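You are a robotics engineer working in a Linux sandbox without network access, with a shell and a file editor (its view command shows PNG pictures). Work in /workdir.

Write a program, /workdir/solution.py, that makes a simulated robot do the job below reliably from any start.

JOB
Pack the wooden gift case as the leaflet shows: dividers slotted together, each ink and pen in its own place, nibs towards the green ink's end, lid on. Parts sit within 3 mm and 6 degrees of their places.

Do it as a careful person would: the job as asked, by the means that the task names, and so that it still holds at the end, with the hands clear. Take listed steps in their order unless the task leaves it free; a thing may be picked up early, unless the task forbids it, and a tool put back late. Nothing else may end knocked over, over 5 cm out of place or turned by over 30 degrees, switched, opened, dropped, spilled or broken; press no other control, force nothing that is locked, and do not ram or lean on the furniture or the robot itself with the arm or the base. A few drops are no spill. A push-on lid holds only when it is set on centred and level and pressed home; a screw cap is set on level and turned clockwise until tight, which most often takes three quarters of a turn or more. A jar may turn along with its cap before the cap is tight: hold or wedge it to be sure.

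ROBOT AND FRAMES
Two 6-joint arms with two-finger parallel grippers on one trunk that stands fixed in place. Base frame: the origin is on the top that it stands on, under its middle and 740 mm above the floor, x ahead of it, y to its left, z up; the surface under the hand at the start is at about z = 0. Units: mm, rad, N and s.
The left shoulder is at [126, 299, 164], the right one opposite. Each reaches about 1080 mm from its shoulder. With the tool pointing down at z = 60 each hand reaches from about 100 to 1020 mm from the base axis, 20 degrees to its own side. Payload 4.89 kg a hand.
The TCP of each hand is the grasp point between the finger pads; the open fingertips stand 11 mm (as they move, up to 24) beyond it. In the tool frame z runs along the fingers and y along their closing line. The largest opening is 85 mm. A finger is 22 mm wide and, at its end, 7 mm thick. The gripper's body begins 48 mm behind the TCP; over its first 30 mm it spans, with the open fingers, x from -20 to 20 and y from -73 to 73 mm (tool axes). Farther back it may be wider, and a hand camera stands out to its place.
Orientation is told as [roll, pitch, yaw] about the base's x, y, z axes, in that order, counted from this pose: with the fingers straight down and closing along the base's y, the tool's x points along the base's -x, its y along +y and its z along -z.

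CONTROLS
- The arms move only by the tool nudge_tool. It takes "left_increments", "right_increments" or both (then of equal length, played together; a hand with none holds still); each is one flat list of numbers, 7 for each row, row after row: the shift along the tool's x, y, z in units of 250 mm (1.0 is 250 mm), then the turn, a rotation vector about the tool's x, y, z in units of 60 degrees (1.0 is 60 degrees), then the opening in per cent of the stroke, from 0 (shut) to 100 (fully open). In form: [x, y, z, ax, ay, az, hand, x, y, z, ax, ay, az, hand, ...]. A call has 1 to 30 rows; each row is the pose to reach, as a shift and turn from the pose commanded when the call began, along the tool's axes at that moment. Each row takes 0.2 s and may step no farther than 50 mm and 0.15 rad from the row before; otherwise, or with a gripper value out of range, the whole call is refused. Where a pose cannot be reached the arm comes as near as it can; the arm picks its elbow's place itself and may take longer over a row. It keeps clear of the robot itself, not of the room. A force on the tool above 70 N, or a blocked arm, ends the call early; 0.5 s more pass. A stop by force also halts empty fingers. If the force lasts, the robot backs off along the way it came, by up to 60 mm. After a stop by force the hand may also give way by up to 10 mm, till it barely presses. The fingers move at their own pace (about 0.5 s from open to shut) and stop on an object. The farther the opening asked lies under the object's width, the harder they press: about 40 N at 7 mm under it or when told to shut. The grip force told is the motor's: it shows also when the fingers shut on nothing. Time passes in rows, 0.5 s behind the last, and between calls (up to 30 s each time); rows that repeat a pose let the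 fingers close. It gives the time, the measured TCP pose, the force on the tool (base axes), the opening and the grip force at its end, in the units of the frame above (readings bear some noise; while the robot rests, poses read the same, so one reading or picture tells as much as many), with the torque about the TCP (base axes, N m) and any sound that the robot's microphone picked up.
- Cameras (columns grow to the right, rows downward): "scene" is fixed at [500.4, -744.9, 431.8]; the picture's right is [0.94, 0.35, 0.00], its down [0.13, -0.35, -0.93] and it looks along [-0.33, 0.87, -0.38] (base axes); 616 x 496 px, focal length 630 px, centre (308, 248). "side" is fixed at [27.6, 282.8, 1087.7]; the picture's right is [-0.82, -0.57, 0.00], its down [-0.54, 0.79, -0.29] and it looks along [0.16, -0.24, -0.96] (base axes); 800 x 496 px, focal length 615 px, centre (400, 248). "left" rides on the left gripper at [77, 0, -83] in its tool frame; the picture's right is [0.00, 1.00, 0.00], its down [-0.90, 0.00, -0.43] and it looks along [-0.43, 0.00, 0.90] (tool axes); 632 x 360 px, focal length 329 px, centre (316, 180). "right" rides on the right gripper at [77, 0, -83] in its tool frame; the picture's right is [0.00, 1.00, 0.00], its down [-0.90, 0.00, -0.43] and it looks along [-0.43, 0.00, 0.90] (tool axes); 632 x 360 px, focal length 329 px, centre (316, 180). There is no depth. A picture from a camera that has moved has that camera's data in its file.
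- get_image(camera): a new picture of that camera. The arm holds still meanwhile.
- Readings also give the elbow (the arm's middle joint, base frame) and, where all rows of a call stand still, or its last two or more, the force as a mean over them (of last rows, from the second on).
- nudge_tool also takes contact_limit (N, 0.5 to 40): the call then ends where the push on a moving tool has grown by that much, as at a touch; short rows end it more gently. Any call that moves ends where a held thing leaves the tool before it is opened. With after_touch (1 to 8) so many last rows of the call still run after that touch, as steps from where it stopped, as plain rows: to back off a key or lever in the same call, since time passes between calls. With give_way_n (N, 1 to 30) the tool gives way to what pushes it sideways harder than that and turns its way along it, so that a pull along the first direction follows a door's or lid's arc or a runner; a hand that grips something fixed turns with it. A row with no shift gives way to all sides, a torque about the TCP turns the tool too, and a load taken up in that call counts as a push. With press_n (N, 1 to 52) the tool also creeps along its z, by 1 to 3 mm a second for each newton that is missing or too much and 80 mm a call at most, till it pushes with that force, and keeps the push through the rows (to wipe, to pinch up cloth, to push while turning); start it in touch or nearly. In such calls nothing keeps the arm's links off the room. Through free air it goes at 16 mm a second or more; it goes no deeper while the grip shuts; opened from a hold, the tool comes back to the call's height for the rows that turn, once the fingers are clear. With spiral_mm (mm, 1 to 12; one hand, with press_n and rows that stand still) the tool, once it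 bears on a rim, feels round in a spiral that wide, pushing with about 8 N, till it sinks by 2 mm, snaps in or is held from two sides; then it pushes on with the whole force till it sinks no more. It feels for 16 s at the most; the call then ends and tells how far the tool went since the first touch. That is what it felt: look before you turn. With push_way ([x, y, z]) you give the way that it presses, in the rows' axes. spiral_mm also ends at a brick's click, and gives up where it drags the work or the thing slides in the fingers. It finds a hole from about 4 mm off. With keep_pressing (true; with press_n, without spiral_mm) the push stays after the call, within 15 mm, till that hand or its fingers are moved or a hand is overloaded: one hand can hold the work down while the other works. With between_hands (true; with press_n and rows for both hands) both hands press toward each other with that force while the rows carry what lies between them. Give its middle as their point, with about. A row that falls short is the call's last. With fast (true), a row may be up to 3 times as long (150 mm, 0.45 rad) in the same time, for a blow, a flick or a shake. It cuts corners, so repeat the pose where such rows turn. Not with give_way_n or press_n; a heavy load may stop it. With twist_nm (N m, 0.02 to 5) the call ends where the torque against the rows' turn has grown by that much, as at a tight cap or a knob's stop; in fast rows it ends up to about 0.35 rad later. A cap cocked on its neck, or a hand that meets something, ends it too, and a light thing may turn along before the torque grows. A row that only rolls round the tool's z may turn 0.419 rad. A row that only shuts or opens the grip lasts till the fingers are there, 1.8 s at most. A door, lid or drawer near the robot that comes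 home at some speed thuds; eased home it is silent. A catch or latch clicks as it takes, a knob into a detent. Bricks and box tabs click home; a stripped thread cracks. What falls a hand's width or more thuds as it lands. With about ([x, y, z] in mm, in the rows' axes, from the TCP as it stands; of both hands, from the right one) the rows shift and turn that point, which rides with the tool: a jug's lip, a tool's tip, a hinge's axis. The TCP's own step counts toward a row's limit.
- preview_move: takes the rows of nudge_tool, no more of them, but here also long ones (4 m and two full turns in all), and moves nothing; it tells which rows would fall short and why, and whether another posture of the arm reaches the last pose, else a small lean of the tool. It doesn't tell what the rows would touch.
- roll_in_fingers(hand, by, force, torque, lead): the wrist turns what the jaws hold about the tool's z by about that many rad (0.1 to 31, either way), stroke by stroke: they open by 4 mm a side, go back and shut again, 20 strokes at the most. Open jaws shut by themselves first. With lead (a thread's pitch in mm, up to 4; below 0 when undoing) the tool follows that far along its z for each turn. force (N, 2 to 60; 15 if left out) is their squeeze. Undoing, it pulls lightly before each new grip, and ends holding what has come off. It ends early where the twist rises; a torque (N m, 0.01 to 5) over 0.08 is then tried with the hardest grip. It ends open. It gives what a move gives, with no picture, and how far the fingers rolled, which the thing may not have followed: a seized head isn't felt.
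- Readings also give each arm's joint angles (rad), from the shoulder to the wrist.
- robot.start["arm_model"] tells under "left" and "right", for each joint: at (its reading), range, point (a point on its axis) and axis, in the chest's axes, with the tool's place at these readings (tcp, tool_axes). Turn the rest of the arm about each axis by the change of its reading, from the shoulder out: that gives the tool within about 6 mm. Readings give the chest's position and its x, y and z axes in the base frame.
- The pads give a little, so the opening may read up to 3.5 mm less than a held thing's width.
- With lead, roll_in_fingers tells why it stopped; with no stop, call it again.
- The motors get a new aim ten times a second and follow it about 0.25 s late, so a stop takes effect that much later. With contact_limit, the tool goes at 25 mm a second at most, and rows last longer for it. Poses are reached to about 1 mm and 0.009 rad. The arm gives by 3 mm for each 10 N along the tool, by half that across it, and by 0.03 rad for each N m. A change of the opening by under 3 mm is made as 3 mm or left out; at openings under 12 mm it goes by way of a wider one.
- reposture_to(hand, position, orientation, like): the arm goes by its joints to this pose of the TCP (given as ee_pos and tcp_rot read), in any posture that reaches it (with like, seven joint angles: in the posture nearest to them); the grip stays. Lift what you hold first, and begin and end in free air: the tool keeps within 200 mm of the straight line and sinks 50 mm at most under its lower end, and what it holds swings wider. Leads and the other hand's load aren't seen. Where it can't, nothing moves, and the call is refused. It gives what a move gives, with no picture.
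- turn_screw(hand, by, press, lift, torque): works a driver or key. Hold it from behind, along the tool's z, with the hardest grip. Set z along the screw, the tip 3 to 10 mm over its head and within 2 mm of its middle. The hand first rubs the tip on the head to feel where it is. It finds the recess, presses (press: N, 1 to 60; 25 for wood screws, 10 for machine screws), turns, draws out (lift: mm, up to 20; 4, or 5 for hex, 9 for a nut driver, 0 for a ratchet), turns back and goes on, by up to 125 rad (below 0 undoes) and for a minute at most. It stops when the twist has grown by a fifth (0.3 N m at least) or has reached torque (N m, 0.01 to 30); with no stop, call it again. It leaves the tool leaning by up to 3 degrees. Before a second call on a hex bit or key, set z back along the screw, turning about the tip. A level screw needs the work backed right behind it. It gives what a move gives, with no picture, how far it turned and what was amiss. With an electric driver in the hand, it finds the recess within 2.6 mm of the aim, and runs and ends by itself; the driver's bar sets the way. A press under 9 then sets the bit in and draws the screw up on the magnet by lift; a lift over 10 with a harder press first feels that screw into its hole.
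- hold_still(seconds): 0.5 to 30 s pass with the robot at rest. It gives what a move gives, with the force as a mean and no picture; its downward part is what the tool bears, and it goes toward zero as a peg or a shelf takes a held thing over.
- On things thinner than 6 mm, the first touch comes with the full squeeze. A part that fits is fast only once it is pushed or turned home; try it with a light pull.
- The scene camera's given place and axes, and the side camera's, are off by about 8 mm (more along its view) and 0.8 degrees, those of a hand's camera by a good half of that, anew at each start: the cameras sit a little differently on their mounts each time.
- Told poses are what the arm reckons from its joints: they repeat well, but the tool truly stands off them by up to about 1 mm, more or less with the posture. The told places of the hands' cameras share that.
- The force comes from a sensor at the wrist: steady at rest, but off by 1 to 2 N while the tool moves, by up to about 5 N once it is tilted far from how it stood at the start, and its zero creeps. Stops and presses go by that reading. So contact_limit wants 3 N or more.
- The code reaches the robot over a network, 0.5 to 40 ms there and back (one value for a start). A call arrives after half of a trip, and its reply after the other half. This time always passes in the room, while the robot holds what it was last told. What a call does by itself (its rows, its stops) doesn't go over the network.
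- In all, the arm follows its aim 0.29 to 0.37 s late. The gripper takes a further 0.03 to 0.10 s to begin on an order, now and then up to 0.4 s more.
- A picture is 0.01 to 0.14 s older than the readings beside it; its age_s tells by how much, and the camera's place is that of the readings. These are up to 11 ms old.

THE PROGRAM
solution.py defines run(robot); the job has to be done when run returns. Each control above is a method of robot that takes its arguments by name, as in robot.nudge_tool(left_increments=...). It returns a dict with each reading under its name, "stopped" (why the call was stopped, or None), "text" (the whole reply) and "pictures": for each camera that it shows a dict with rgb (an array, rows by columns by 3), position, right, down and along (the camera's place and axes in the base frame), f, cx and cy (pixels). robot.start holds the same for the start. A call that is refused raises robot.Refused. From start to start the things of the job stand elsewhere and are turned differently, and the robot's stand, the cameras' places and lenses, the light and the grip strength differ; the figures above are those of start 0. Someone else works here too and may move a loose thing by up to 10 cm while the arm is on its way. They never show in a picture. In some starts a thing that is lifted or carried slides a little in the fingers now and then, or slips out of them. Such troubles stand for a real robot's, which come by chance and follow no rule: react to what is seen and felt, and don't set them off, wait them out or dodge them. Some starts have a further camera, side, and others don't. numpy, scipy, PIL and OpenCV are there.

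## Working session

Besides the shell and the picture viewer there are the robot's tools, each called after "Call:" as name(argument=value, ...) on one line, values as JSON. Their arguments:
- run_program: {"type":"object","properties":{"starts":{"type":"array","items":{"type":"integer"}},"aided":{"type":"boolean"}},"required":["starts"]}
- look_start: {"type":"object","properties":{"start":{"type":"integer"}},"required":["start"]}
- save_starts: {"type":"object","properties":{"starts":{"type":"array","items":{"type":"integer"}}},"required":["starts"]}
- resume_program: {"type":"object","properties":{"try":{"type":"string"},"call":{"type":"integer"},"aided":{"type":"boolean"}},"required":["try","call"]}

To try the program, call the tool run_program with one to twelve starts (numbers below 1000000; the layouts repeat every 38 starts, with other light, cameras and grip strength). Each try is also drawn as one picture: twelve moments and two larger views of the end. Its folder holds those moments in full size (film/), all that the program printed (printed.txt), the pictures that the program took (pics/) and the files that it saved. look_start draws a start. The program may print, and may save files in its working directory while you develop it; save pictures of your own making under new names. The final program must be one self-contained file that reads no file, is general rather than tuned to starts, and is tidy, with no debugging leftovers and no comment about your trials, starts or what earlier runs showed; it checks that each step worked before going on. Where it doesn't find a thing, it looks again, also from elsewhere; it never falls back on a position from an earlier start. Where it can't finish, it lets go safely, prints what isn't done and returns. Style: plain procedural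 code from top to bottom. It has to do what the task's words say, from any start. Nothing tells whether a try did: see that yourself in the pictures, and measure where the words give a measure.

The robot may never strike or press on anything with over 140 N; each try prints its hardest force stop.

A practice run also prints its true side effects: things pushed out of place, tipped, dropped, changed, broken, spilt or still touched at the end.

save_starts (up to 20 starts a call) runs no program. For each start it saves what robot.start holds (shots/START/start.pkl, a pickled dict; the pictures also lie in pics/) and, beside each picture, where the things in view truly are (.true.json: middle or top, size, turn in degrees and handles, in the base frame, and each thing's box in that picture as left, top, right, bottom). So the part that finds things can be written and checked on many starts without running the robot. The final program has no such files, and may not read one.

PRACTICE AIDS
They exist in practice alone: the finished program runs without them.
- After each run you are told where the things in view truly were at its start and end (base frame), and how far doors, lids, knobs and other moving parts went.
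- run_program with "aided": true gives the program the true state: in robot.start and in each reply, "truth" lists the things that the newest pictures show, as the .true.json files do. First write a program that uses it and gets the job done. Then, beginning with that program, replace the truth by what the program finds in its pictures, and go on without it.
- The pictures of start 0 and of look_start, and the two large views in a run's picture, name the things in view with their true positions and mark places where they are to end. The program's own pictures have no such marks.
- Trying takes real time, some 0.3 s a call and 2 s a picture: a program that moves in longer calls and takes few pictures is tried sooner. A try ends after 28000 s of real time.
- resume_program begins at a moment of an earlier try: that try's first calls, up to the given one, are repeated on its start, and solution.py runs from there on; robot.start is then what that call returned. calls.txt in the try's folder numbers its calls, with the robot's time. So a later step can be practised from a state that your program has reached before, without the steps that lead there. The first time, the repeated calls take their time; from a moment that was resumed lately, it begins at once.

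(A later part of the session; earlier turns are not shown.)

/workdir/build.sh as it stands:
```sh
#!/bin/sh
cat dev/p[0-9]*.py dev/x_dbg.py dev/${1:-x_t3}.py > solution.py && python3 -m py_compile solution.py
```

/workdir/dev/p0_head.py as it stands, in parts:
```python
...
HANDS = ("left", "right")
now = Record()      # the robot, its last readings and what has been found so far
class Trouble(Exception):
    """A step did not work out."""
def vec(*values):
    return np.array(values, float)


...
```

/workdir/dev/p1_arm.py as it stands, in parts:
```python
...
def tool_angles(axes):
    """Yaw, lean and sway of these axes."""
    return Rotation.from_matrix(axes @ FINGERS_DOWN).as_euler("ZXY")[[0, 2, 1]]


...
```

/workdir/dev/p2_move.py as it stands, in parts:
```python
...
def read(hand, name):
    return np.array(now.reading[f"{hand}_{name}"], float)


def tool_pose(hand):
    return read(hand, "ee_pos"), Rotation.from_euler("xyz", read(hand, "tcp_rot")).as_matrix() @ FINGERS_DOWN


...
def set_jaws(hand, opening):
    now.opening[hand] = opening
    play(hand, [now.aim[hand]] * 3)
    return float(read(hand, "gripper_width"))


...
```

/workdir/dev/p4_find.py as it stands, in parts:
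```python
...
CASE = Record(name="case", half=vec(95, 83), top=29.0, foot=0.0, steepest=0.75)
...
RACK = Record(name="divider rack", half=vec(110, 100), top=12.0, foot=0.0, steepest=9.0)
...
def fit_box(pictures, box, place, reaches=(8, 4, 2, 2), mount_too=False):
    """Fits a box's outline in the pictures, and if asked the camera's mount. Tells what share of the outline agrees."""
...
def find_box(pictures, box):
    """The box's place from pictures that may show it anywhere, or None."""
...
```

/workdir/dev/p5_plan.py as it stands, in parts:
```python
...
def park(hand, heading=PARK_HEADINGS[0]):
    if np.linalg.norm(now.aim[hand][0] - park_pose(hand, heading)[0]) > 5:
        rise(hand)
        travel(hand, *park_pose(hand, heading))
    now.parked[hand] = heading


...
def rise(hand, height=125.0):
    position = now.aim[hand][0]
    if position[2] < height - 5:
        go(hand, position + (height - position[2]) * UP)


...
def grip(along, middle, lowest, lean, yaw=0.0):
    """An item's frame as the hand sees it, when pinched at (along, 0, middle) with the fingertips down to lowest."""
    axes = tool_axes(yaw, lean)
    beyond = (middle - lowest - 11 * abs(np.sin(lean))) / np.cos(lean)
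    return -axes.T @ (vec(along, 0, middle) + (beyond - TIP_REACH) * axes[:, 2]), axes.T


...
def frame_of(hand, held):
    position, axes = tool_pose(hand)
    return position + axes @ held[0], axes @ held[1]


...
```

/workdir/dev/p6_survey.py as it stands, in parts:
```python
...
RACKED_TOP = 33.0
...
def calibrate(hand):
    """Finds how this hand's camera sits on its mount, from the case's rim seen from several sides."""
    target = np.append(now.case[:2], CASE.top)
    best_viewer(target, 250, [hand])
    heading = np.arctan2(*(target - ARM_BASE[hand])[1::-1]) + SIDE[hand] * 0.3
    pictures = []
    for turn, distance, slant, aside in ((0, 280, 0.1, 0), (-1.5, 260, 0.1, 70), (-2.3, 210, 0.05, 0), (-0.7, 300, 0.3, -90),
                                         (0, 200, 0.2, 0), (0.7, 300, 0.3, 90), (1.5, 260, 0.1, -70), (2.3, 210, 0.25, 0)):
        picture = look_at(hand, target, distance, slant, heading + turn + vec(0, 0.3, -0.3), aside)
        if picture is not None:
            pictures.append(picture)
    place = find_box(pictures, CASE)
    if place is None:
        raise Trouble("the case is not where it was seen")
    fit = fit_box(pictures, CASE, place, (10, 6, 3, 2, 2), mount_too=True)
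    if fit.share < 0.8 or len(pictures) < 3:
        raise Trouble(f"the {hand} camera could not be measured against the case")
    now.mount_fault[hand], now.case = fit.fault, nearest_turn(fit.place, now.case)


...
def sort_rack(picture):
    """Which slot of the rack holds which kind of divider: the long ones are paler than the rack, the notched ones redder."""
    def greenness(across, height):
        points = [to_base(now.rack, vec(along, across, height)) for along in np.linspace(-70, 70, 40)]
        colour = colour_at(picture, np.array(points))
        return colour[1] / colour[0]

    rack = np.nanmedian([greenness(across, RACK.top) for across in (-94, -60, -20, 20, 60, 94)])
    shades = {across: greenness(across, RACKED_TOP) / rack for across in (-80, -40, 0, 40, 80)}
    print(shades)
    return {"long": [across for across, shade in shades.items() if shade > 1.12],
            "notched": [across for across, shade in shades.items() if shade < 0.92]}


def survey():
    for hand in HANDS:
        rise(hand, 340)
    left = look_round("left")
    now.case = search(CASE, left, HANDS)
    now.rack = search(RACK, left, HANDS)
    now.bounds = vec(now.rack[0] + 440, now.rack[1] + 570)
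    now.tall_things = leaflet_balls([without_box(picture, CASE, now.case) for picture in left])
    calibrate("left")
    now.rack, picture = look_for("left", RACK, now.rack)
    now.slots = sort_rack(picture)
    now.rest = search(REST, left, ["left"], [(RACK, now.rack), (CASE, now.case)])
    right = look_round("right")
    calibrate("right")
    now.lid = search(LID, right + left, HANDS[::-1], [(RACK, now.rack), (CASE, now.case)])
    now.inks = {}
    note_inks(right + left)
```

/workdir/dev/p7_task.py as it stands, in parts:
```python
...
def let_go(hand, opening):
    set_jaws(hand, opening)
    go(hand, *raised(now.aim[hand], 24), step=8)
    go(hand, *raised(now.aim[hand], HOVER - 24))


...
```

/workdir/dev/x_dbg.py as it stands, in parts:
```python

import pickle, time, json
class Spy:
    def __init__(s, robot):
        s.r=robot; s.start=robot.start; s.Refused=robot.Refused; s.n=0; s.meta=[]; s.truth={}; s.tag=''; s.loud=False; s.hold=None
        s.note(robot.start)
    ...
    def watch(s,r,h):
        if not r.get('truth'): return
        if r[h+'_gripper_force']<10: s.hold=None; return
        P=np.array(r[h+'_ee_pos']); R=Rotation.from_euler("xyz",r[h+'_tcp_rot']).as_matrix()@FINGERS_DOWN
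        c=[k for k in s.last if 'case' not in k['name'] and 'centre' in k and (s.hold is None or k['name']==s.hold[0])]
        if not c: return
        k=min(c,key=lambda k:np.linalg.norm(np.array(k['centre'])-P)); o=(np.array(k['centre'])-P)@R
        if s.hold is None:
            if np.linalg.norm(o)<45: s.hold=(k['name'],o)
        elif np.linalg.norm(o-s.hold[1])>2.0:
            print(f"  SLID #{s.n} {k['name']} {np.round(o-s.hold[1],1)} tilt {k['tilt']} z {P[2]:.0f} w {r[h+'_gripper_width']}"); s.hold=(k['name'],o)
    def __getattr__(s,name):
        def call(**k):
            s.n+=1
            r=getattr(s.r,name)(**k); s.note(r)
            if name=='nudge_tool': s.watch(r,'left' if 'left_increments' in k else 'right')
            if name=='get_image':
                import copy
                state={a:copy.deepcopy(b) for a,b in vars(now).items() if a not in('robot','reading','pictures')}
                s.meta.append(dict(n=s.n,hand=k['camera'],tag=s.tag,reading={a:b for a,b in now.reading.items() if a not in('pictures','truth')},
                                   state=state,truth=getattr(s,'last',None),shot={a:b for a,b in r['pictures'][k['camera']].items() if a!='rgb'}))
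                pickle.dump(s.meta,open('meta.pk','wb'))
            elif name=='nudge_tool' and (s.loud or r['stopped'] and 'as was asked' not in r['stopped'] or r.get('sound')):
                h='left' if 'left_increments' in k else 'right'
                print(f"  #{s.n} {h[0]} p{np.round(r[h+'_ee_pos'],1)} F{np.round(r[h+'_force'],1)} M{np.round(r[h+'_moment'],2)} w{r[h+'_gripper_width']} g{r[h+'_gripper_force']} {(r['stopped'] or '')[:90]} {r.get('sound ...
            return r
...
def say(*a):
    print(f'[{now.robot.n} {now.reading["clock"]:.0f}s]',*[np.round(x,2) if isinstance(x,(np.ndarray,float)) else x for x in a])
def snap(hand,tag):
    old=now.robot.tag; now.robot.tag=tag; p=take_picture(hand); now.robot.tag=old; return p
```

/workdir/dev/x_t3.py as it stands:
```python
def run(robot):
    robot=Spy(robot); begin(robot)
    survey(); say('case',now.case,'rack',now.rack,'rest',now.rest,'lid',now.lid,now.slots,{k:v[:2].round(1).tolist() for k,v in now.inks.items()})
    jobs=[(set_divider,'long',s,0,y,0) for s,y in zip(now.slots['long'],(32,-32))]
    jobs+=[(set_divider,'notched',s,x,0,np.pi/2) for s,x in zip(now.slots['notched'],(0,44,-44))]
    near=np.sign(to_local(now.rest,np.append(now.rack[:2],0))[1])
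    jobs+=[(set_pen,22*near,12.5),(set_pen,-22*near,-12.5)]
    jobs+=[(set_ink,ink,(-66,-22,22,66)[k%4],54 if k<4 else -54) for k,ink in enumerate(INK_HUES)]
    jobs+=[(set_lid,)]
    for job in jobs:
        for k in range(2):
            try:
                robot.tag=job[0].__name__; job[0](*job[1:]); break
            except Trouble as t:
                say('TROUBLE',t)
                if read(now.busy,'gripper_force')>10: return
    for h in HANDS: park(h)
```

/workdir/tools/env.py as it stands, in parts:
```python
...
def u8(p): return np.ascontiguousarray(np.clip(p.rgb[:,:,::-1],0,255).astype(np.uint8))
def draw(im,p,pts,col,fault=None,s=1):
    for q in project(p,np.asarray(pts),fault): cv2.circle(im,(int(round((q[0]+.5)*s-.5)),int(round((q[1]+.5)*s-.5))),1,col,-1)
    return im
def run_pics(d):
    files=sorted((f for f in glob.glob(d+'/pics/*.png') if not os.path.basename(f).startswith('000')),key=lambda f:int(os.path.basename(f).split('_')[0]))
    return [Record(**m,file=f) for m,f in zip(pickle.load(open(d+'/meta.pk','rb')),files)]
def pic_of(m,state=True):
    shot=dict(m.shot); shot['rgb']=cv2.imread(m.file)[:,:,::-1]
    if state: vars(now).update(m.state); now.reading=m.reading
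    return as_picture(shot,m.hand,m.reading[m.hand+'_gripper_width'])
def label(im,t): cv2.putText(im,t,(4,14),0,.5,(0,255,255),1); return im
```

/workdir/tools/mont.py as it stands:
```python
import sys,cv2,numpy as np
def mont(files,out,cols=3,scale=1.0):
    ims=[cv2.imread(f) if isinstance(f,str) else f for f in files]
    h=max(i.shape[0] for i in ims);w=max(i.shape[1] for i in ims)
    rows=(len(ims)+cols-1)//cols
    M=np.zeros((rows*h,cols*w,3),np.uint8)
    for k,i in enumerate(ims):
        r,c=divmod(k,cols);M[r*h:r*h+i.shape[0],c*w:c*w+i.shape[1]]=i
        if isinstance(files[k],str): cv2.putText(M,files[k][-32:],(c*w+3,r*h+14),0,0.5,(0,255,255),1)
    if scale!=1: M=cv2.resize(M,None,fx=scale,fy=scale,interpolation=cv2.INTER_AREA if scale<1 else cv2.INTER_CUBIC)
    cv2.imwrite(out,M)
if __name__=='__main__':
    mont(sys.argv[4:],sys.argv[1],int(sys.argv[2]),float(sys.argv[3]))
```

View /workdir/runs/010_start10/film.png

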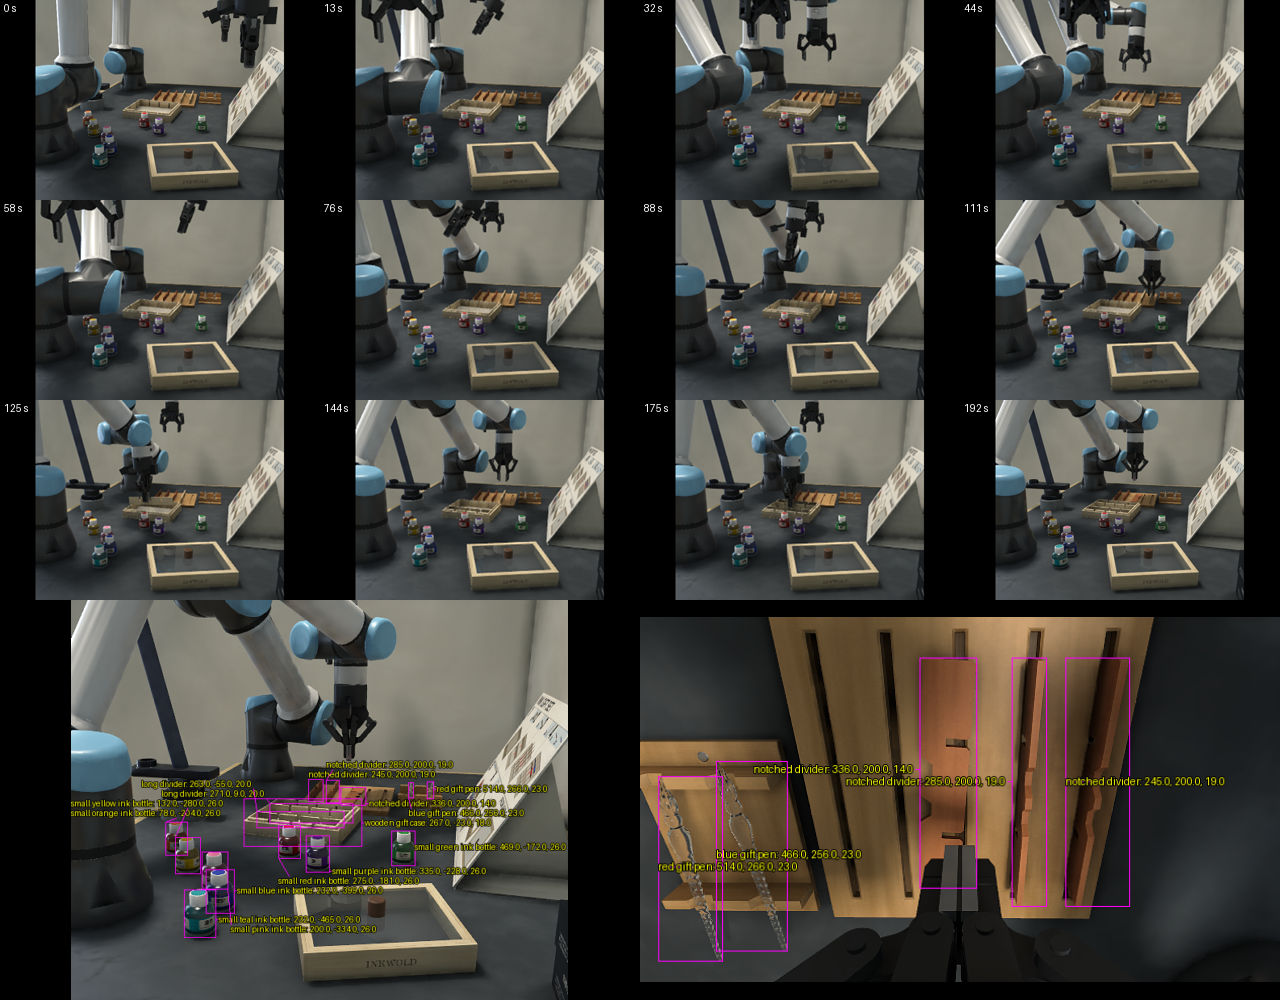

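```bash
cd /workdir && python3 - <<'EOF'
s=open('dev/p6_survey.py').read()
old=s[s.index("    place = find_box(pictures, CASE)\n    if place is None:\n        raise Trouble(\"the case is not"):s.index("    now.mount_fault[hand], now.case")]
new='''    if len(pictures) < 3:
        raise Trouble(f"the {hand} camera cannot see the case from enough sides")
    places = [now.case] + [place for place in (find_box([picture], CASE) for picture in pictures[:3]) if place is not None]
    fit = max((fit_box(pictures, CASE, place, (10, 6, 3, 2, 2), mount_too=True) for place in places), key=lambda fit: fit.share)
    if fit.share < 0.8:
        raise Trouble(f"the {hand} camera could not be measured against the case")
'''
s=s.replace(old,new)
old=s[s.index("    rack = np.nanmedian("):s.index("def survey")]
new='''    rack = np.nanmedian([greenness(across, RACK.top) for across in (-94, -60, -20, 20, 60, 94)])
    shades = {across: greenness(across, RACKED_TOP) / rack for across in (-80, -40, 0, 40, 80)}
    say(np.array(list(shades.values())))
    order = sorted(shades, key=shades.get)
    return {"long": order[3:], "notched": order[:3]}


'''
s=s.replace(old,new)
open('dev/p6_survey.py','w').write(s)
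s=open('dev/x_dbg.py').read()
s=s.replace("import pickle, time, json\n","import pickle, time, json\ndef log(*a):\n    with open('log.txt','a') as f: print(*a,file=f)\n")
s=s.replace("print(f\"  SLID","log(f\"  SLID").replace("print(f\"  #{s.n}","log(f\"  #{s.n}").replace("    print(f'[{now.robot.n}","    log(f'[{now.robot.n}")
open('dev/x_dbg.py','w').write(s)
s=open('dev/x_t3.py').read()
s=s[:s.index("    for job in jobs:")]+'''    for job in jobs:
        for k in range(2):
            try:
                robot.tag=job[0].__name__; job[0](*job[1:]); break
            except Trouble as t:
                say('TROUBLE',t)
                if 'left the tool' in str(t):
                    set_jaws(now.busy,30); rise(now.busy,160); snap(now.busy,'dropped'); say([(k['name'],k['centre'],k['tilt'],k['yaw']) for k in robot.last if k['tilt']>3 and 'pen' not in k['name'] or 'pen' in k['name'] and job[0] is set_pen])
                    break
                if read(now.busy,'gripper_force')>10:
                    let_go(now.busy,30); break
    for h in HANDS: park(h)
'''
open('dev/x_t3.py','w').write(s)
EOF
./build.sh
```

```text
(no output)
```

Call:
run_program(starts=[0,1,2,3,4,5,6,7], aided=true)

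```text
start 0: the program ran to its end; ended at 660 s after 366 calls; force stops 0; side effects: none; picture: runs/011_start0/film.png
truly, at the start (base frame, mm): wooden gift case middle [213.0, 96.0, 18.0], turned 64.0 degrees; long divider middle [315.0, 350.0, 19.0], turned -90.0 degrees; long divider middle [355.0, 350.0, 19.0], turned -90.0 degrees; notched divider middle [195.0, 350.0, 19.0], turned -90.0 degrees; notched divider middle [235.0, 350.0, 19.0], turned -90.0 degrees; notched divider middle [275.0, 350.0, 19.0], turned -90.0 degrees; small red ink bottle middle [172.0, -264.0, 26.0], turned -130.0 degrees; small orange ink bottle middle [224.0, -184.0, 26.0], turned -168.0 degrees; small yellow ink bottle middle [471.0, 11.0, 26.0], turned -37.0 degrees; small green ink bottle middle [430.0, 138.0, 26.0], turned 153.0 degrees; small teal ink bottle middle [38.0, -251.0, 26.0], turned -113.0 degrees; small blue ink bottle middle [236.0, -116.0, 26.0], turned 141.0 degrees; small purple ink bottle middle [122.0, -171.0, 26.0], turned 9.0 degrees; small pink ink bottle middle [156.0, -73.0, 26.0], turned 100.0 degrees; blue gift pen middle [418.0, 411.0, 23.0], turned -172.0 degrees; red gift pen middle [460.0, 387.0, 23.0], turned -88.0 degrees
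truly, at the end (base frame, mm): wooden gift case middle [213.0, 102.0, 18.0], turned 65.0 degrees; long divider middle [242.0, 89.0, 20.0], turned 65.0 degrees; long divider middle [184.0, 116.0, 20.0], turned 64.0 degrees; notched divider middle [195.0, 350.0, 19.0], turned -90.0 degrees; notched divider middle [235.0, 350.0, 19.0], turned -90.0 degrees; notched divider middle [213.0, 102.0, 20.0], turned -25.0 degrees; small red ink bottle middle [136.0, 66.0, 31.0], turned -128.0 degrees; small orange ink bottle middle [155.0, 105.0, 31.0], turned -124.0 degrees; small yellow ink bottle middle [174.0, 145.0, 31.0], turned -12.0 degrees; small green ink bottle middle [193.0, 185.0, 31.0], turned 177.0 degrees; small teal ink bottle middle [234.0, 20.0, 31.0], turned -88.0 degrees; small blue ink bottle middle [253.0, 59.0, 31.0], turned 166.0 degrees; small purple ink bottle middle [272.0, 100.0, 31.0], turned 53.0 degrees; small pink ink bottle middle [156.0, -73.0, 26.0], turned 100.0 degrees; blue gift pen middle [202.0, 112.0, 29.0], turned -115.0 degrees; red gift pen middle [223.0, 99.0, 30.0], turned -115.0 degrees

start 1: the program ran to its end; ended at 627 s after 365 calls; force stops 0; side effects: none; picture: runs/011_start1/film.png
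truly, at the start (base frame, mm): wooden gift case middle [326.0, -122.0, 18.0], turned 3.0 degrees; long divider middle [365.0, 100.0, 19.0], turned -90.0 degrees; long divider middle [405.0, 100.0, 19.0], turned -90.0 degrees; notched divider middle [245.0, 100.0, 19.0], turned -90.0 degrees; notched divider middle [285.0, 100.0, 19.0], turned -90.0 degrees; notched divider middle [325.0, 100.0, 19.0], turned -90.0 degrees; small red ink bottle middle [173.0, -253.0, 26.0], turned 141.0 degrees; small orange ink bottle middle [321.0, -553.0, 26.0], turned 155.0 degrees; small yellow ink bottle middle [488.0, -148.0, 26.0], turned 112.0 degrees; small green ink bottle middle [179.0, -332.0, 26.0], turned 2.0 degrees; small teal ink bottle middle [517.0, -251.0, 26.0], turned -30.0 degrees; small blue ink bottle middle [134.0, -547.0, 26.0], turned -137.0 degrees; small purple ink bottle middle [282.0, -330.0, 26.0], turned 125.0 degrees; small pink ink bottle middle [176.0, -91.0, 26.0], turned -74.0 degrees; blue gift pen middle [468.0, 140.0, 23.0], turned -90.0 degrees; red gift pen middle [512.0, 140.0, 23.0], turned -90.0 degrees
truly, at the end (base frame, mm): wooden gift case middle [324.0, -127.0, 18.0], turned 3.0 degrees; long divider middle [323.0, -94.0, 20.0], turned -177.0 degrees; long divider middle [326.0, -158.0, 20.0], turned -177.0 degrees; notched divider middle [280.0, -128.0, 20.0], turned -88.0 degrees; notched divider middle [369.0, -124.0, 20.0], turned -87.0 degrees; notched divider middle [324.0, -126.0, 20.0], turned -87.0 degrees; small red ink bottle middle [256.0, -76.0, 31.0], turned 143.0 degrees; small orange ink bottle middle [301.0, -74.0, 31.0], turned -102.0 degrees; small yellow ink bottle middle [344.0, -72.0, 31.0], turned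 134.0 degrees; small green ink bottle middle [388.0, -70.0, 31.0], turned 144.0 degrees; small teal ink bottle middle [261.0, -183.0, 31.0], turned 52.0 degrees; small blue ink bottle middle [305.0, -181.0, 31.0], turned 65.0 degrees; small purple ink bottle middle [349.0, -180.0, 31.0], turned -172.0 degrees; small pink ink bottle middle [393.0, -178.0, 31.0], turned -92.0 degrees; blue gift pen middle [323.0, -113.0, 30.0], turned -4.0 degrees; red gift pen middle [324.0, -139.0, 30.0], turned 4.0 degrees

start 2: the program ran to its end; ended at 673 s after 376 calls; force stops 0; side effects: none; picture: runs/011_start2/film.png
truly, at the start (base frame, mm): wooden gift case middle [300.0, 142.0, 18.0], turned 92.0 degrees; long divider middle [315.0, 350.0, 19.0], turned -90.0 degrees; long divider middle [355.0, 350.0, 19.0], turned -90.0 degrees; notched divider middle [195.0, 350.0, 19.0], turned -90.0 degrees; notched divider middle [235.0, 350.0, 19.0], turned -90.0 degrees; notched divider middle [275.0, 350.0, 19.0], turned -90.0 degrees; small red ink bottle middle [172.0, -19.0, 26.0], turned 157.0 degrees; small orange ink bottle middle [144.0, -292.0, 26.0], turned -21.0 degrees; small yellow ink bottle middle [274.0, -386.0, 26.0], turned 59.0 degrees; small green ink bottle middle [421.0, -22.0, 26.0], turned -167.0 degrees; small teal ink bottle middle [165.0, -141.0, 26.0], turned -6.0 degrees; small blue ink bottle middle [53.0, 85.0, 26.0], turned 7.0 degrees; small purple ink bottle middle [323.0, -22.0, 26.0], turned -46.0 degrees; small pink ink bottle middle [152.0, 111.0, 26.0], turned 13.0 degrees; blue gift pen middle [418.0, 390.0, 23.0], turned -90.0 degrees; red gift pen middle [462.0, 390.0, 23.0], turned -90.0 degrees
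truly, at the end (base frame, mm): wooden gift case middle [293.0, 144.0, 18.0], turned 90.0 degrees; long divider middle [261.0, 144.0, 20.0], turned 90.0 degrees; long divider middle [325.0, 144.0, 20.0], turned 90.0 degrees; notched divider middle [195.0, 350.0, 19.0], turned -90.0 degrees; notched divider middle [235.0, 350.0, 19.0], turned -90.0 degrees; notched divider middle [293.0, 144.0, 20.0], turned 0.0 degrees; small red ink bottle middle [239.0, 78.0, 31.0], turned 167.0 degrees; small orange ink bottle middle [238.0, 123.0, 31.0], turned 49.0 degrees; small yellow ink bottle middle [238.0, 167.0, 31.0], turned -77.0 degrees; small green ink bottle middle [238.0, 210.0, 31.0], turned -157.0 degrees; small teal ink bottle middle [346.0, 78.0, 31.0], turned 4.0 degrees; small blue ink bottle middle [346.0, 123.0, 31.0], turned 76.0 degrees; small purple ink bottle middle [347.0, 166.0, 31.0], turned -36.0 degrees; small pink ink bottle middle [347.0, 210.0, 31.0], turned 43.0 degrees; blue gift pen middle [279.0, 152.0, 28.0], turned -90.0 degrees; red gift pen middle [304.0, 145.0, 31.0], turned -90.0 degrees

start 3: the program ran to its end; ended at 611 s after 355 calls; force stops 0; side effects: none; picture: runs/011_start3/film.png
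truly, at the start (base frame, mm): wooden gift case middle [391.0, 102.0, 18.0], turned -13.0 degrees; long divider middle [365.0, 350.0, 19.0], turned -90.0 degrees; long divider middle [405.0, 350.0, 19.0], turned -90.0 degrees; notched divider middle [245.0, 350.0, 19.0], turned -90.0 degrees; notched divider middle [285.0, 350.0, 19.0], turned -90.0 degrees; notched divider middle [325.0, 350.0, 19.0], turned -90.0 degrees; small red ink bottle middle [283.0, -177.0, 26.0], turned -30.0 degrees; small orange ink bottle middle [195.0, -211.0, 26.0], turned 69.0 degrees; small yellow ink bottle middle [302.0, -340.0, 26.0], turned 146.0 degrees; small green ink bottle middle [102.0, -7.0, 26.0], turned -113.0 degrees; small teal ink bottle middle [275.0, -247.0, 26.0], turned 37.0 degrees; small blue ink bottle middle [403.0, -70.0, 26.0], turned -129.0 degrees; small purple ink bottle middle [123.0, 91.0, 26.0], turned 20.0 degrees; small pink ink bottle middle [204.0, 131.0, 26.0], turned 57.0 degrees; blue gift pen middle [467.0, 361.0, 23.0], turned -95.0 degrees; red gift pen middle [512.0, 390.0, 23.0], turned -90.0 degrees
truly, at the end (base frame, mm): wooden gift case middle [389.0, 107.0, 18.0], turned -13.0 degrees; long divider middle [382.0, 76.0, 20.0], turned 167.0 degrees; long divider middle [397.0, 138.0, 20.0], turned 167.0 degrees; notched divider middle [245.0, 350.0, 19.0], turned -90.0 degrees; notched divider middle [285.0, 350.0, 19.0], turned -90.0 degrees; notched divider middle [390.0, 107.0, 20.0], turned 77.0 degrees; small red ink bottle middle [442.0, 38.0, 31.0], turned -44.0 degrees; small orange ink bottle middle [399.0, 50.0, 31.0], turned 76.0 degrees; small yellow ink bottle middle [356.0, 59.0, 31.0], turned -147.0 degrees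; small green ink bottle middle [314.0, 70.0, 31.0], turned 134.0 degrees; small teal ink bottle middle [465.0, 145.0, 31.0], turned 85.0 degrees; small blue ink bottle middle [422.0, 155.0, 31.0], turned -102.0 degrees; small purple ink bottle middle [379.0, 165.0, 31.0], turned -33.0 degrees; small pink ink bottle middle [337.0, 174.0, 31.0], turned 20.0 degrees; blue gift pen middle [384.0, 93.0, 30.0], turned -12.0 degrees; red gift pen middle [391.0, 120.0, 30.0], turned -13.0 degrees

start 4: the program ran to its end; ended at 726 s after 413 calls; force stops 0; side effects: none; picture: runs/011_start4/film.png
truly, at the start (base frame, mm): wooden gift case middle [333.0, 62.0, 18.0], turned 168.0 degrees; long divider middle [365.0, 300.0, 19.0], turned -90.0 degrees; long divider middle [405.0, 300.0, 19.0], turned -90.0 degrees; notched divider middle [245.0, 300.0, 19.0], turned -90.0 degrees; notched divider middle [285.0, 300.0, 19.0], turned -90.0 degrees; notched divider middle [325.0, 300.0, 19.0], turned -90.0 degrees; small red ink bottle middle [159.0, -282.0, 26.0], turned 85.0 degrees; small orange ink bottle middle [236.0, -253.0, 26.0], turned -107.0 degrees; small yellow ink bottle middle [429.0, -415.0, 26.0], turned 67.0 degrees; small green ink bottle middle [318.0, -130.0, 26.0], turned -13.0 degrees; small teal ink bottle middle [229.0, -473.0, 26.0], turned -154.0 degrees; small blue ink bottle middle [153.0, -3.0, 26.0], turned 177.0 degrees; small purple ink bottle middle [475.0, -80.0, 26.0], turned -11.0 degrees; small pink ink bottle middle [235.0, -344.0, 26.0], turned -174.0 degrees; blue gift pen middle [468.0, 340.0, 23.0], turned -90.0 degrees; red gift pen middle [512.0, 340.0, 23.0], turned -90.0 degrees
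truly, at the end (base frame, mm): wooden gift case middle [314.0, 74.0, 18.0], turned 163.0 degrees; long divider middle [312.0, 54.0, 35.0], turned 170.0 degrees; long divider middle [331.0, 115.0, 22.0], turned 170.0 degrees; notched divider middle [245.0, 300.0, 19.0], turned -90.0 degrees; notched divider middle [273.0, 84.0, 38.0], turned -107.0 degrees; notched divider middle [320.0, 85.0, 37.0], turned 76.0 degrees; small red ink bottle middle [363.0, 2.0, 31.0], turned 147.0 degrees; small orange ink bottle middle [328.0, 12.0, 31.0], turned -42.0 degrees; small yellow ink bottle middle [283.0, 26.0, 31.0], turned 129.0 degrees; small green ink bottle middle [242.0, 42.0, 31.0], turned 10.0 degrees; small teal ink bottle middle [384.0, 111.0, 60.0], turned -131.0 degrees; small blue ink bottle middle [348.0, 119.0, 54.0], turned 60.0 degrees; small purple ink bottle middle [312.0, 134.0, 56.0], turned -6.0 degrees; small pink ink bottle middle [266.0, 148.0, 38.0], turned 27.0 degrees; blue gift pen middle [316.0, 71.0, 47.0], turned -103.0 degrees; red gift pen middle [337.0, 90.0, 42.0], turned 151.0 degrees

start 5: the program ran to its end; ended at 585 s after 360 calls; force stops 0; side effects: none; picture: runs/011_start5/film.png
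truly, at the start (base frame, mm): wooden gift case middle [430.0, 47.0, 18.0], turned 0.0 degrees; long divider middle [365.0, 350.0, 19.0], turned -90.0 degrees; long divider middle [405.0, 350.0, 19.0], turned -90.0 degrees; notched divider middle [245.0, 350.0, 19.0], turned -90.0 degrees; notched divider middle [285.0, 350.0, 19.0], turned -90.0 degrees; notched divider middle [325.0, 350.0, 19.0], turned -90.0 degrees; small red ink bottle middle [186.0, -310.0, 26.0], turned 130.0 degrees; small orange ink bottle middle [184.0, -152.0, 26.0], turned -12.0 degrees; small yellow ink bottle middle [398.0, -368.0, 26.0], turned 60.0 degrees; small green ink bottle middle [93.0, 63.0, 26.0], turned -114.0 degrees; small teal ink bottle middle [276.0, -220.0, 26.0], turned 57.0 degrees; small blue ink bottle middle [309.0, -76.0, 26.0], turned -175.0 degrees; small purple ink bottle middle [283.0, 34.0, 26.0], turned 43.0 degrees; small pink ink bottle middle [176.0, -8.0, 26.0], turned -161.0 degrees; blue gift pen middle [468.0, 390.0, 23.0], turned -90.0 degrees; red gift pen middle [512.0, 390.0, 23.0], turned -90.0 degrees
truly, at the end (base frame, mm): wooden gift case middle [421.0, 43.0, 18.0], turned -1.0 degrees; long divider middle [449.0, 28.0, 28.0], turned -165.0 degrees; long divider middle [436.0, -8.0, 24.0], turned -175.0 degrees; notched divider middle [245.0, 350.0, 19.0], turned -90.0 degrees; notched divider middle [285.0, 350.0, 19.0], turned -90.0 degrees; notched divider middle [430.0, 16.0, 31.0], turned 89.0 degrees; small red ink bottle middle [359.0, 77.0, 31.0], turned -81.0 degrees; small orange ink bottle middle [399.0, 99.0, 31.0], turned -15.0 degrees; small yellow ink bottle middle [482.0, 78.0, 32.0], turned 123.0 degrees; small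 green ink bottle middle [518.0, 187.0, 19.0], turned -22.0 degrees; small teal ink bottle middle [351.0, -10.0, 39.0], turned 72.0 degrees; small blue ink bottle middle [382.0, 44.0, 23.0], turned -69.0 degrees; small purple ink bottle middle [435.0, -8.0, 65.0], turned 46.0 degrees; small pink ink bottle middle [477.0, -15.0, 60.0], turned 179.0 degrees; blue gift pen middle [403.0, 77.0, 20.0], turned -55.0 degrees; red gift pen middle [513.0, 392.0, 23.0], turned -89.0 degrees

start 6: the program crashed; ended at 36 s after 23 calls; force stops 0; side effects: none; picture: runs/011_start6/film.png
truly, at the start (base frame, mm): wooden gift case middle [126.0, 176.0, 18.0], turned -74.0 degrees; long divider middle [365.0, 400.0, 19.0], turned -90.0 degrees; long divider middle [405.0, 400.0, 19.0], turned -90.0 degrees; notched divider middle [245.0, 400.0, 19.0], turned -90.0 degrees; notched divider middle [285.0, 400.0, 19.0], turned -90.0 degrees; notched divider middle [325.0, 400.0, 19.0], turned -90.0 degrees; small red ink bottle middle [279.0, 195.0, 26.0], turned 137.0 degrees; small orange ink bottle middle [108.0, -250.0, 26.0], turned 17.0 degrees; small yellow ink bottle middle [412.0, 199.0, 26.0], turned 130.0 degrees; small green ink bottle middle [285.0, 56.0, 26.0], turned 140.0 degrees; small teal ink bottle middle [174.0, -166.0, 26.0], turned 102.0 degrees; small blue ink bottle middle [209.0, -10.0, 26.0], turned 9.0 degrees; small purple ink bottle middle [296.0, -132.0, 26.0], turned -86.0 degrees; small pink ink bottle middle [316.0, -11.0, 26.0], turned 155.0 degrees; blue gift pen middle [468.0, 440.0, 23.0], turned -90.0 degrees; red gift pen middle [512.0, 439.0, 23.0], turned -77.0 degrees
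truly, at the end (base frame, mm): wooden gift case middle [126.0, 176.0, 18.0], turned -74.0 degrees; long divider middle [365.0, 400.0, 19.0], turned -90.0 degrees; long divider middle [405.0, 400.0, 19.0], turned -90.0 degrees; notched divider middle [245.0, 400.0, 19.0], turned -90.0 degrees; notched divider middle [285.0, 400.0, 19.0], turned -90.0 degrees; notched divider middle [325.0, 400.0, 19.0], turned -90.0 degrees; small red ink bottle middle [279.0, 195.0, 26.0], turned 137.0 degrees; small orange ink bottle middle [108.0, -250.0, 26.0], turned 17.0 degrees; small yellow ink bottle middle [412.0, 199.0, 26.0], turned 130.0 degrees; small green ink bottle middle [285.0, 56.0, 26.0], turned 140.0 degrees; small teal ink bottle middle [174.0, -166.0, 26.0], turned 102.0 degrees; small blue ink bottle middle [209.0, -10.0, 26.0], turned 9.0 degrees; small purple ink bottle middle [296.0, -132.0, 26.0], turned -86.0 degrees; small pink ink bottle middle [316.0, -11.0, 26.0], turned 155.0 degrees; blue gift pen middle [468.0, 440.0, 23.0], turned -90.0 degrees; red gift pen middle [512.0, 439.0, 23.0], turned -77.0 degrees
Traceback (most recent call last):
  File "solution.py", line 1187, in run
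    survey(); say('case',now.case,'rack',now.rack,'rest',now.rest,'lid',now.lid,now.slots,{k:v[:2].round(1).tolist() for k,v in now.inks.items()})
    ~~~~~~^^
  File "solution.py", line 916, in survey
    calibrate("left")
    ~~~~~~~~~^^^^^^^^
  File "solution.py", line 834, in calibrate
    picture = look_at(hand, target, distance, slant, heading + turn + vec(0, 0.3, -0.3), aside)
  File "solution.py", line 713, in look_at
    travel(hand, *pose)
    ~~~~~~^^^^^^^^^^^^^
  File "solution.py", line 272, in travel
    glide(hand, poses)
    ~~~~~^^^^^^^^^^^^^
  File "solution.py", line 202, in glide
    raise Trouble(f"the {hand} arm was stopped on its way ({stopped})")
<run_path>.Trouble: the left arm was stopped on its way (out of reach)

start 7: the program ran to its end; ended at 599 s after 348 calls; force stops 0; side effects: none; picture: runs/011_start7/film.png
truly, at the start (base frame, mm): wooden gift case middle [363.0, 156.0, 18.0], turned 158.0 degrees; long divider middle [365.0, 400.0, 19.0], turned -90.0 degrees; long divider middle [405.0, 400.0, 19.0], turned -90.0 degrees; notched divider middle [245.0, 400.0, 19.0], turned -90.0 degrees; notched divider middle [285.0, 400.0, 19.0], turned -90.0 degrees; notched divider middle [325.0, 400.0, 19.0], turned -90.0 degrees; small red ink bottle middle [434.0, 1.0, 26.0], turned -136.0 degrees; small orange ink bottle middle [253.0, -270.0, 26.0], turned -116.0 degrees; small yellow ink bottle middle [288.0, 8.0, 26.0], turned 91.0 degrees; small green ink bottle middle [208.0, 207.0, 26.0], turned -173.0 degrees; small teal ink bottle middle [223.0, -363.0, 26.0], turned 87.0 degrees; small blue ink bottle middle [224.0, -58.0, 26.0], turned 16.0 degrees; small purple ink bottle middle [38.0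, -240.0, 26.0], turned 148.0 degrees; small pink ink bottle middle [198.0, 56.0, 26.0], turned -109.0 degrees; blue gift pen middle [471.0, 441.0, 23.0], turned -22.0 degrees; red gift pen middle [513.0, 463.0, 23.0], turned 77.0 degrees
truly, at the end (base frame, mm): wooden gift case middle [360.0, 153.0, 18.0], turned 159.0 degrees; long divider middle [372.0, 182.0, 20.0], turned 159.0 degrees; long divider middle [348.0, 123.0, 20.0], turned 159.0 degrees; notched divider middle [245.0, 400.0, 19.0], turned -90.0 degrees; notched divider middle [285.0, 400.0, 19.0], turned -90.0 degrees; notched divider middle [319.0, 169.0, 20.0], turned -112.0 degrees; small red ink bottle middle [401.0, 78.0, 31.0], turned -117.0 degrees; small orange ink bottle middle [361.0, 94.0, 31.0], turned -58.0 degrees; small yellow ink bottle middle [320.0, 111.0, 31.0], turned 110.0 degrees; small green ink bottle middle [279.0, 127.0, 31.0], turned 166.0 degrees; small teal ink bottle middle [441.0, 180.0, 31.0], turned -94.0 degrees; small blue ink bottle middle [401.0, 195.0, 31.0], turned 34.0 degrees; small purple ink bottle middle [358.0, 211.0, 31.0], turned -153.0 degrees; small pink ink bottle middle [318.0, 228.0, 31.0], turned -91.0 degrees; blue gift pen middle [356.0, 137.0, 21.0], turned 158.0 degrees; red gift pen middle [365.0, 162.0, 21.0], turned 159.0 degrees
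```

```bash
cd /workdir; for s in 0 1 2 3 4 5 7; do echo "== $s"; grep -E "SLID|TROUBLE|touch|short [0-9]{2}|short [2-9]|stopped|\[\(" runs/011_start$s/log.txt | grep -v "touch -\?0\." | cut -c1-150 | head -32; done
```

```text
== 0
[124 236s] TROUBLE it is not where it was seen before
[126 238s] TROUBLE it is not where it was seen before
[128 239s] TROUBLE it is not where it was seen before
[130 241s] TROUBLE it is not where it was seen before
[190 352s] TROUBLE it is not where it was seen before
[338 617s] TROUBLE it is not where it was seen before
[340 619s] TROUBLE it is not where it was seen before
  #359 l p[213.2 102.5  90.2] F[-0.4  0.3  1.6] M[-0.05  0.01  0.01] w21.6 g39.8 stopped in row 11 (left hand): the force on the tool changed by as mu
== 1
[361 619s] TROUBLE neither hand can make this move
[363 621s] TROUBLE neither hand can make this move
== 2
  SLID #95 long divider [ 1.7  0.1 -3.6] tilt 9 z 52 w 4.0
[95 174s] short 11.92
[102 185s] touch 7.1
[133 257s] TROUBLE it is not where it was seen before
[135 258s] TROUBLE it is not where it was seen before
[137 260s] TROUBLE it is not where it was seen before
[139 261s] TROUBLE it is not where it was seen before
[363 651s] TROUBLE it is not where it was seen before
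[372 661s] TROUBLE it is not where it was seen before
== 3
  SLID #83 long divider [-0.1 -0.   8.1] tilt 0 z 50 w 4.1
[89 157s] touch 7.97
[119 225s] TROUBLE it is not where it was seen before
[121 226s] TROUBLE it is not where it was seen before
[123 228s] TROUBLE it is not where it was seen before
[125 230s] TROUBLE it is not where it was seen before
  SLID #186 small red ink bottle [-1.6 -0.4  3.1] tilt 8 z 165 w 21.6
[190 334s] short 30.0
== 4
[70 114s] touch -1.27
  SLID #73 long divider [ 0.2 -0.  -2.8] tilt 8 z 49 w 4.0
[73 125s] short 9.93
[80 138s] touch -6.0
[80 138s] TROUBLE the divider did not touch the liner
  SLID #98 long divider [ 0.7  0.  -3.1] tilt 8 z 48 w 4.0
[98 176s] short 8.95
  SLID #99 long divider [-0.5  0.1  3.5] tilt 3 z 88 w 4.0
[105 189s] touch -4.6
[105 189s] TROUBLE the divider did not touch the liner
[121 218s] touch 16.0
  SLID #123 notched divider [ 0.4 -0.6  2.2] tilt 1 z 76 w 4.0
[123 226s] short 20.68
[130 238s] touch 1.2
[132 245s] short 24.02
[140 263s] short 22.75
[141 266s] TROUBLE the divider does not go in
[156 290s] touch 7.99
[158 297s] short 23.75
[167 317s] short 23.88
[176 336s] short 23.79
[177 339s] TROUBLE the divider does not go in
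[183 351s] TROUBLE it is not where it was seen before
[185 352s] TROUBLE it is not where it was seen before
[203 379s] short 31.27
  SLID #227 red gift pen [ 0.5  0.2 -4.1] tilt 76 z 71 w 5.2
  SLID #228 red gift pen [ 1.8  0.9 -7.9] tilt 56 z 59 w 5.2
[228 420s] short 10.41
[308 556s] short 48.9
[326 586s] short 32.6
[345 618s] short 24.8
  SLID #363 small purple ink bottle [ 3.1 -0.3 -0.7] tilt 9 z 108 w 21.6
== 5
  SLID #73 long divider [ 0.  -0.  -2.7] tilt 8 z 48 w 3.8
[73 122s] short 8.57
[80 134s] touch -5.5
[80 134s] TROUBLE the divider did not touch the liner
  SLID #98 long divider [ 0.2 -0.3 -3.6] tilt 8 z 48 w 3.8
[98 171s] short 8.73
[105 184s] touch -5.4
[105 184s] TROUBLE the divider did not touch the liner
[121 211s] touch 15.8
[123 217s] short 27.29
[131 234s] short 27.24
[137 245s] touch -1.0
[139 251s] short 27.26
[140 254s] TROUBLE the divider does not go in
[146 265s] TROUBLE it is not where it was seen before
[148 266s] TROUBLE it is not where it was seen before
[150 268s] TROUBLE it is not where it was seen before
[152 269s] TROUBLE it is not where it was seen before
  SLID #169 blue gift pen [ 0.8  0.5 -5.7] tilt 64 z 64 w 5.6
  SLID #170 blue gift pen [ 2.3 -1.  -2.6] tilt 54 z 60 w 5.6
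[170 296s] short 12.06
  SLID #188 red gift pen [ 2.   0.8 12.1] tilt 89 z 52 w 0.0
  #188 l p[512.3 410.6  51.8] F[-0.2  0.3 -0.3] M[-0.05 -0.03 -0.01] w0.0 g16.1 stopped in row 6 (left hand): the held thing left the tool; the comman
[188 322s] TROUBLE the left arm was stopped on its way (stopped in row 6 (left hand): the held thing left the tool; the commanded pose is now the meas
[191 325s] [('long divider', [428.0, 85.0, 35.0], 10, 179.0), ('long divider', [431.0, 21.0, 36.0], 11, 179.0), ('notched divider', [436.0, 44.0, 53.0
[206 355s] short 32.5
[243 413s] short 14.7
  SLID #263 small green ink bottle [ 1.5 -0.2 -1.7] tilt 3 z 113 w 22.0
  SLID #264 small green ink bottle [ 0.4  0.3 -2.6] tilt 5 z 111 w 21.7
[264 451s] short 40.5
[283 483s] short 12.1
[301 506s] short 31.6
== 7
  SLID #96 long divider [-0.7 -1.6  1. ] tilt 2 z 94 w 3.9
[97 168s] touch -1.46
  SLID #100 long divider [-0.6  0.7 -2.1] tilt 0 z 39 w 3.9
[106 188s] TROUBLE it is not where it was seen before
[108 190s] TROUBLE it is not where it was seen before
[130 236s] TROUBLE no free way for the right arm
[130 236s] TROUBLE no free way for the right arm
[344 590s] TROUBLE neither hand can make this move
[346 592s] TROUBLE neither hand can make this move
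```

```bash
cd /workdir && cat > /tmp/t9.py <<'EOF'
exec(open('tools/env.py').read())
ims=[]
for s,ns in ((0,(124,128)),(2,(133,137)),(3,(119,123)),(4,(183,)),(5,(146,150)),(7,(106,))):
  for m in run_pics(f'runs/011_start{s}'):
    if m.n not in ns: continue
    p=pic_of(m); P,R=tool_pose(m.hand); half=77.5
    f=frame_of(m.hand,grip(72-half,-9,-18.5,tool_angles(R)[1])); f=(f[0]-[0,0,85],f[1])
    im=u8(p); draw(im,p,[f[0]+f[1]@vec(x,y,0) for x in (-half,-half+10,-half+20) for y in (-5,5)],(0,255,0))
    ims.append(label(cv2.resize(np.ascontiguousarray(im[:200,256:376]),None,fx=2,fy=2),f'{s} {m.n} {m.hand}'))
mont(ims,'view/a.png',5)
EOF
python3 /tmp/t9.py && for s in 2 4 5; do head -14 runs/011_start$s/log.txt | tail -12| cut -c1-130; done
```

```text
[58 95s] long -40 left 1.2 1.52 0.0
[60 98s] end -0.8
[71 119s] touch 0.27
[74 131s] short -0.41
[78 136s] long -80 left 1.2 0.36 0.0
[81 142s] end -1.0
[92 164s] touch 0.0
  SLID #95 long divider [ 1.7  0.1 -3.6] tilt 9 z 52 w 4.0
[95 174s] short 11.92
[102 185s] touch 7.1
[105 197s] short -0.39
[109 203s] notched 0 left 1.2 4.93 0.45
[58 92s] long -40 left 1.2 1.36 0.0
[60 95s] end -0.3
[70 114s] touch -1.27
  SLID #73 long divider [ 0.2 -0.  -2.8] tilt 8 z 49 w 4.0
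[73 125s] short 9.93
[80 138s] touch -6.0
[80 138s] TROUBLE the divider did not touch the liner
[83 142s] long -80 left 1.2 0.36 0.0
[85 146s] end -0.1
[95 165s] touch -0.55
  SLID #98 long divider [ 0.7  0.  -3.1] tilt 8 z 48 w 4.0
[98 176s] short 8.95
[58 91s] long -40 left 1.2 1.36 0.0
[60 94s] end 0.0
[70 112s] touch -0.73
  SLID #73 long divider [ 0.  -0.  -2.7] tilt 8 z 48 w 3.8
[73 122s] short 8.57
[80 134s] touch -5.5
[80 134s] TROUBLE the divider did not touch the liner
[83 139s] long -80 left 1.2 0.36 0.0
[85 142s] end -0.3
[95 161s] touch -0.87
  SLID #98 long divider [ 0.2 -0.3 -3.6] tilt 8 z 48 w 3.8
[98 171s] short 8.73
```

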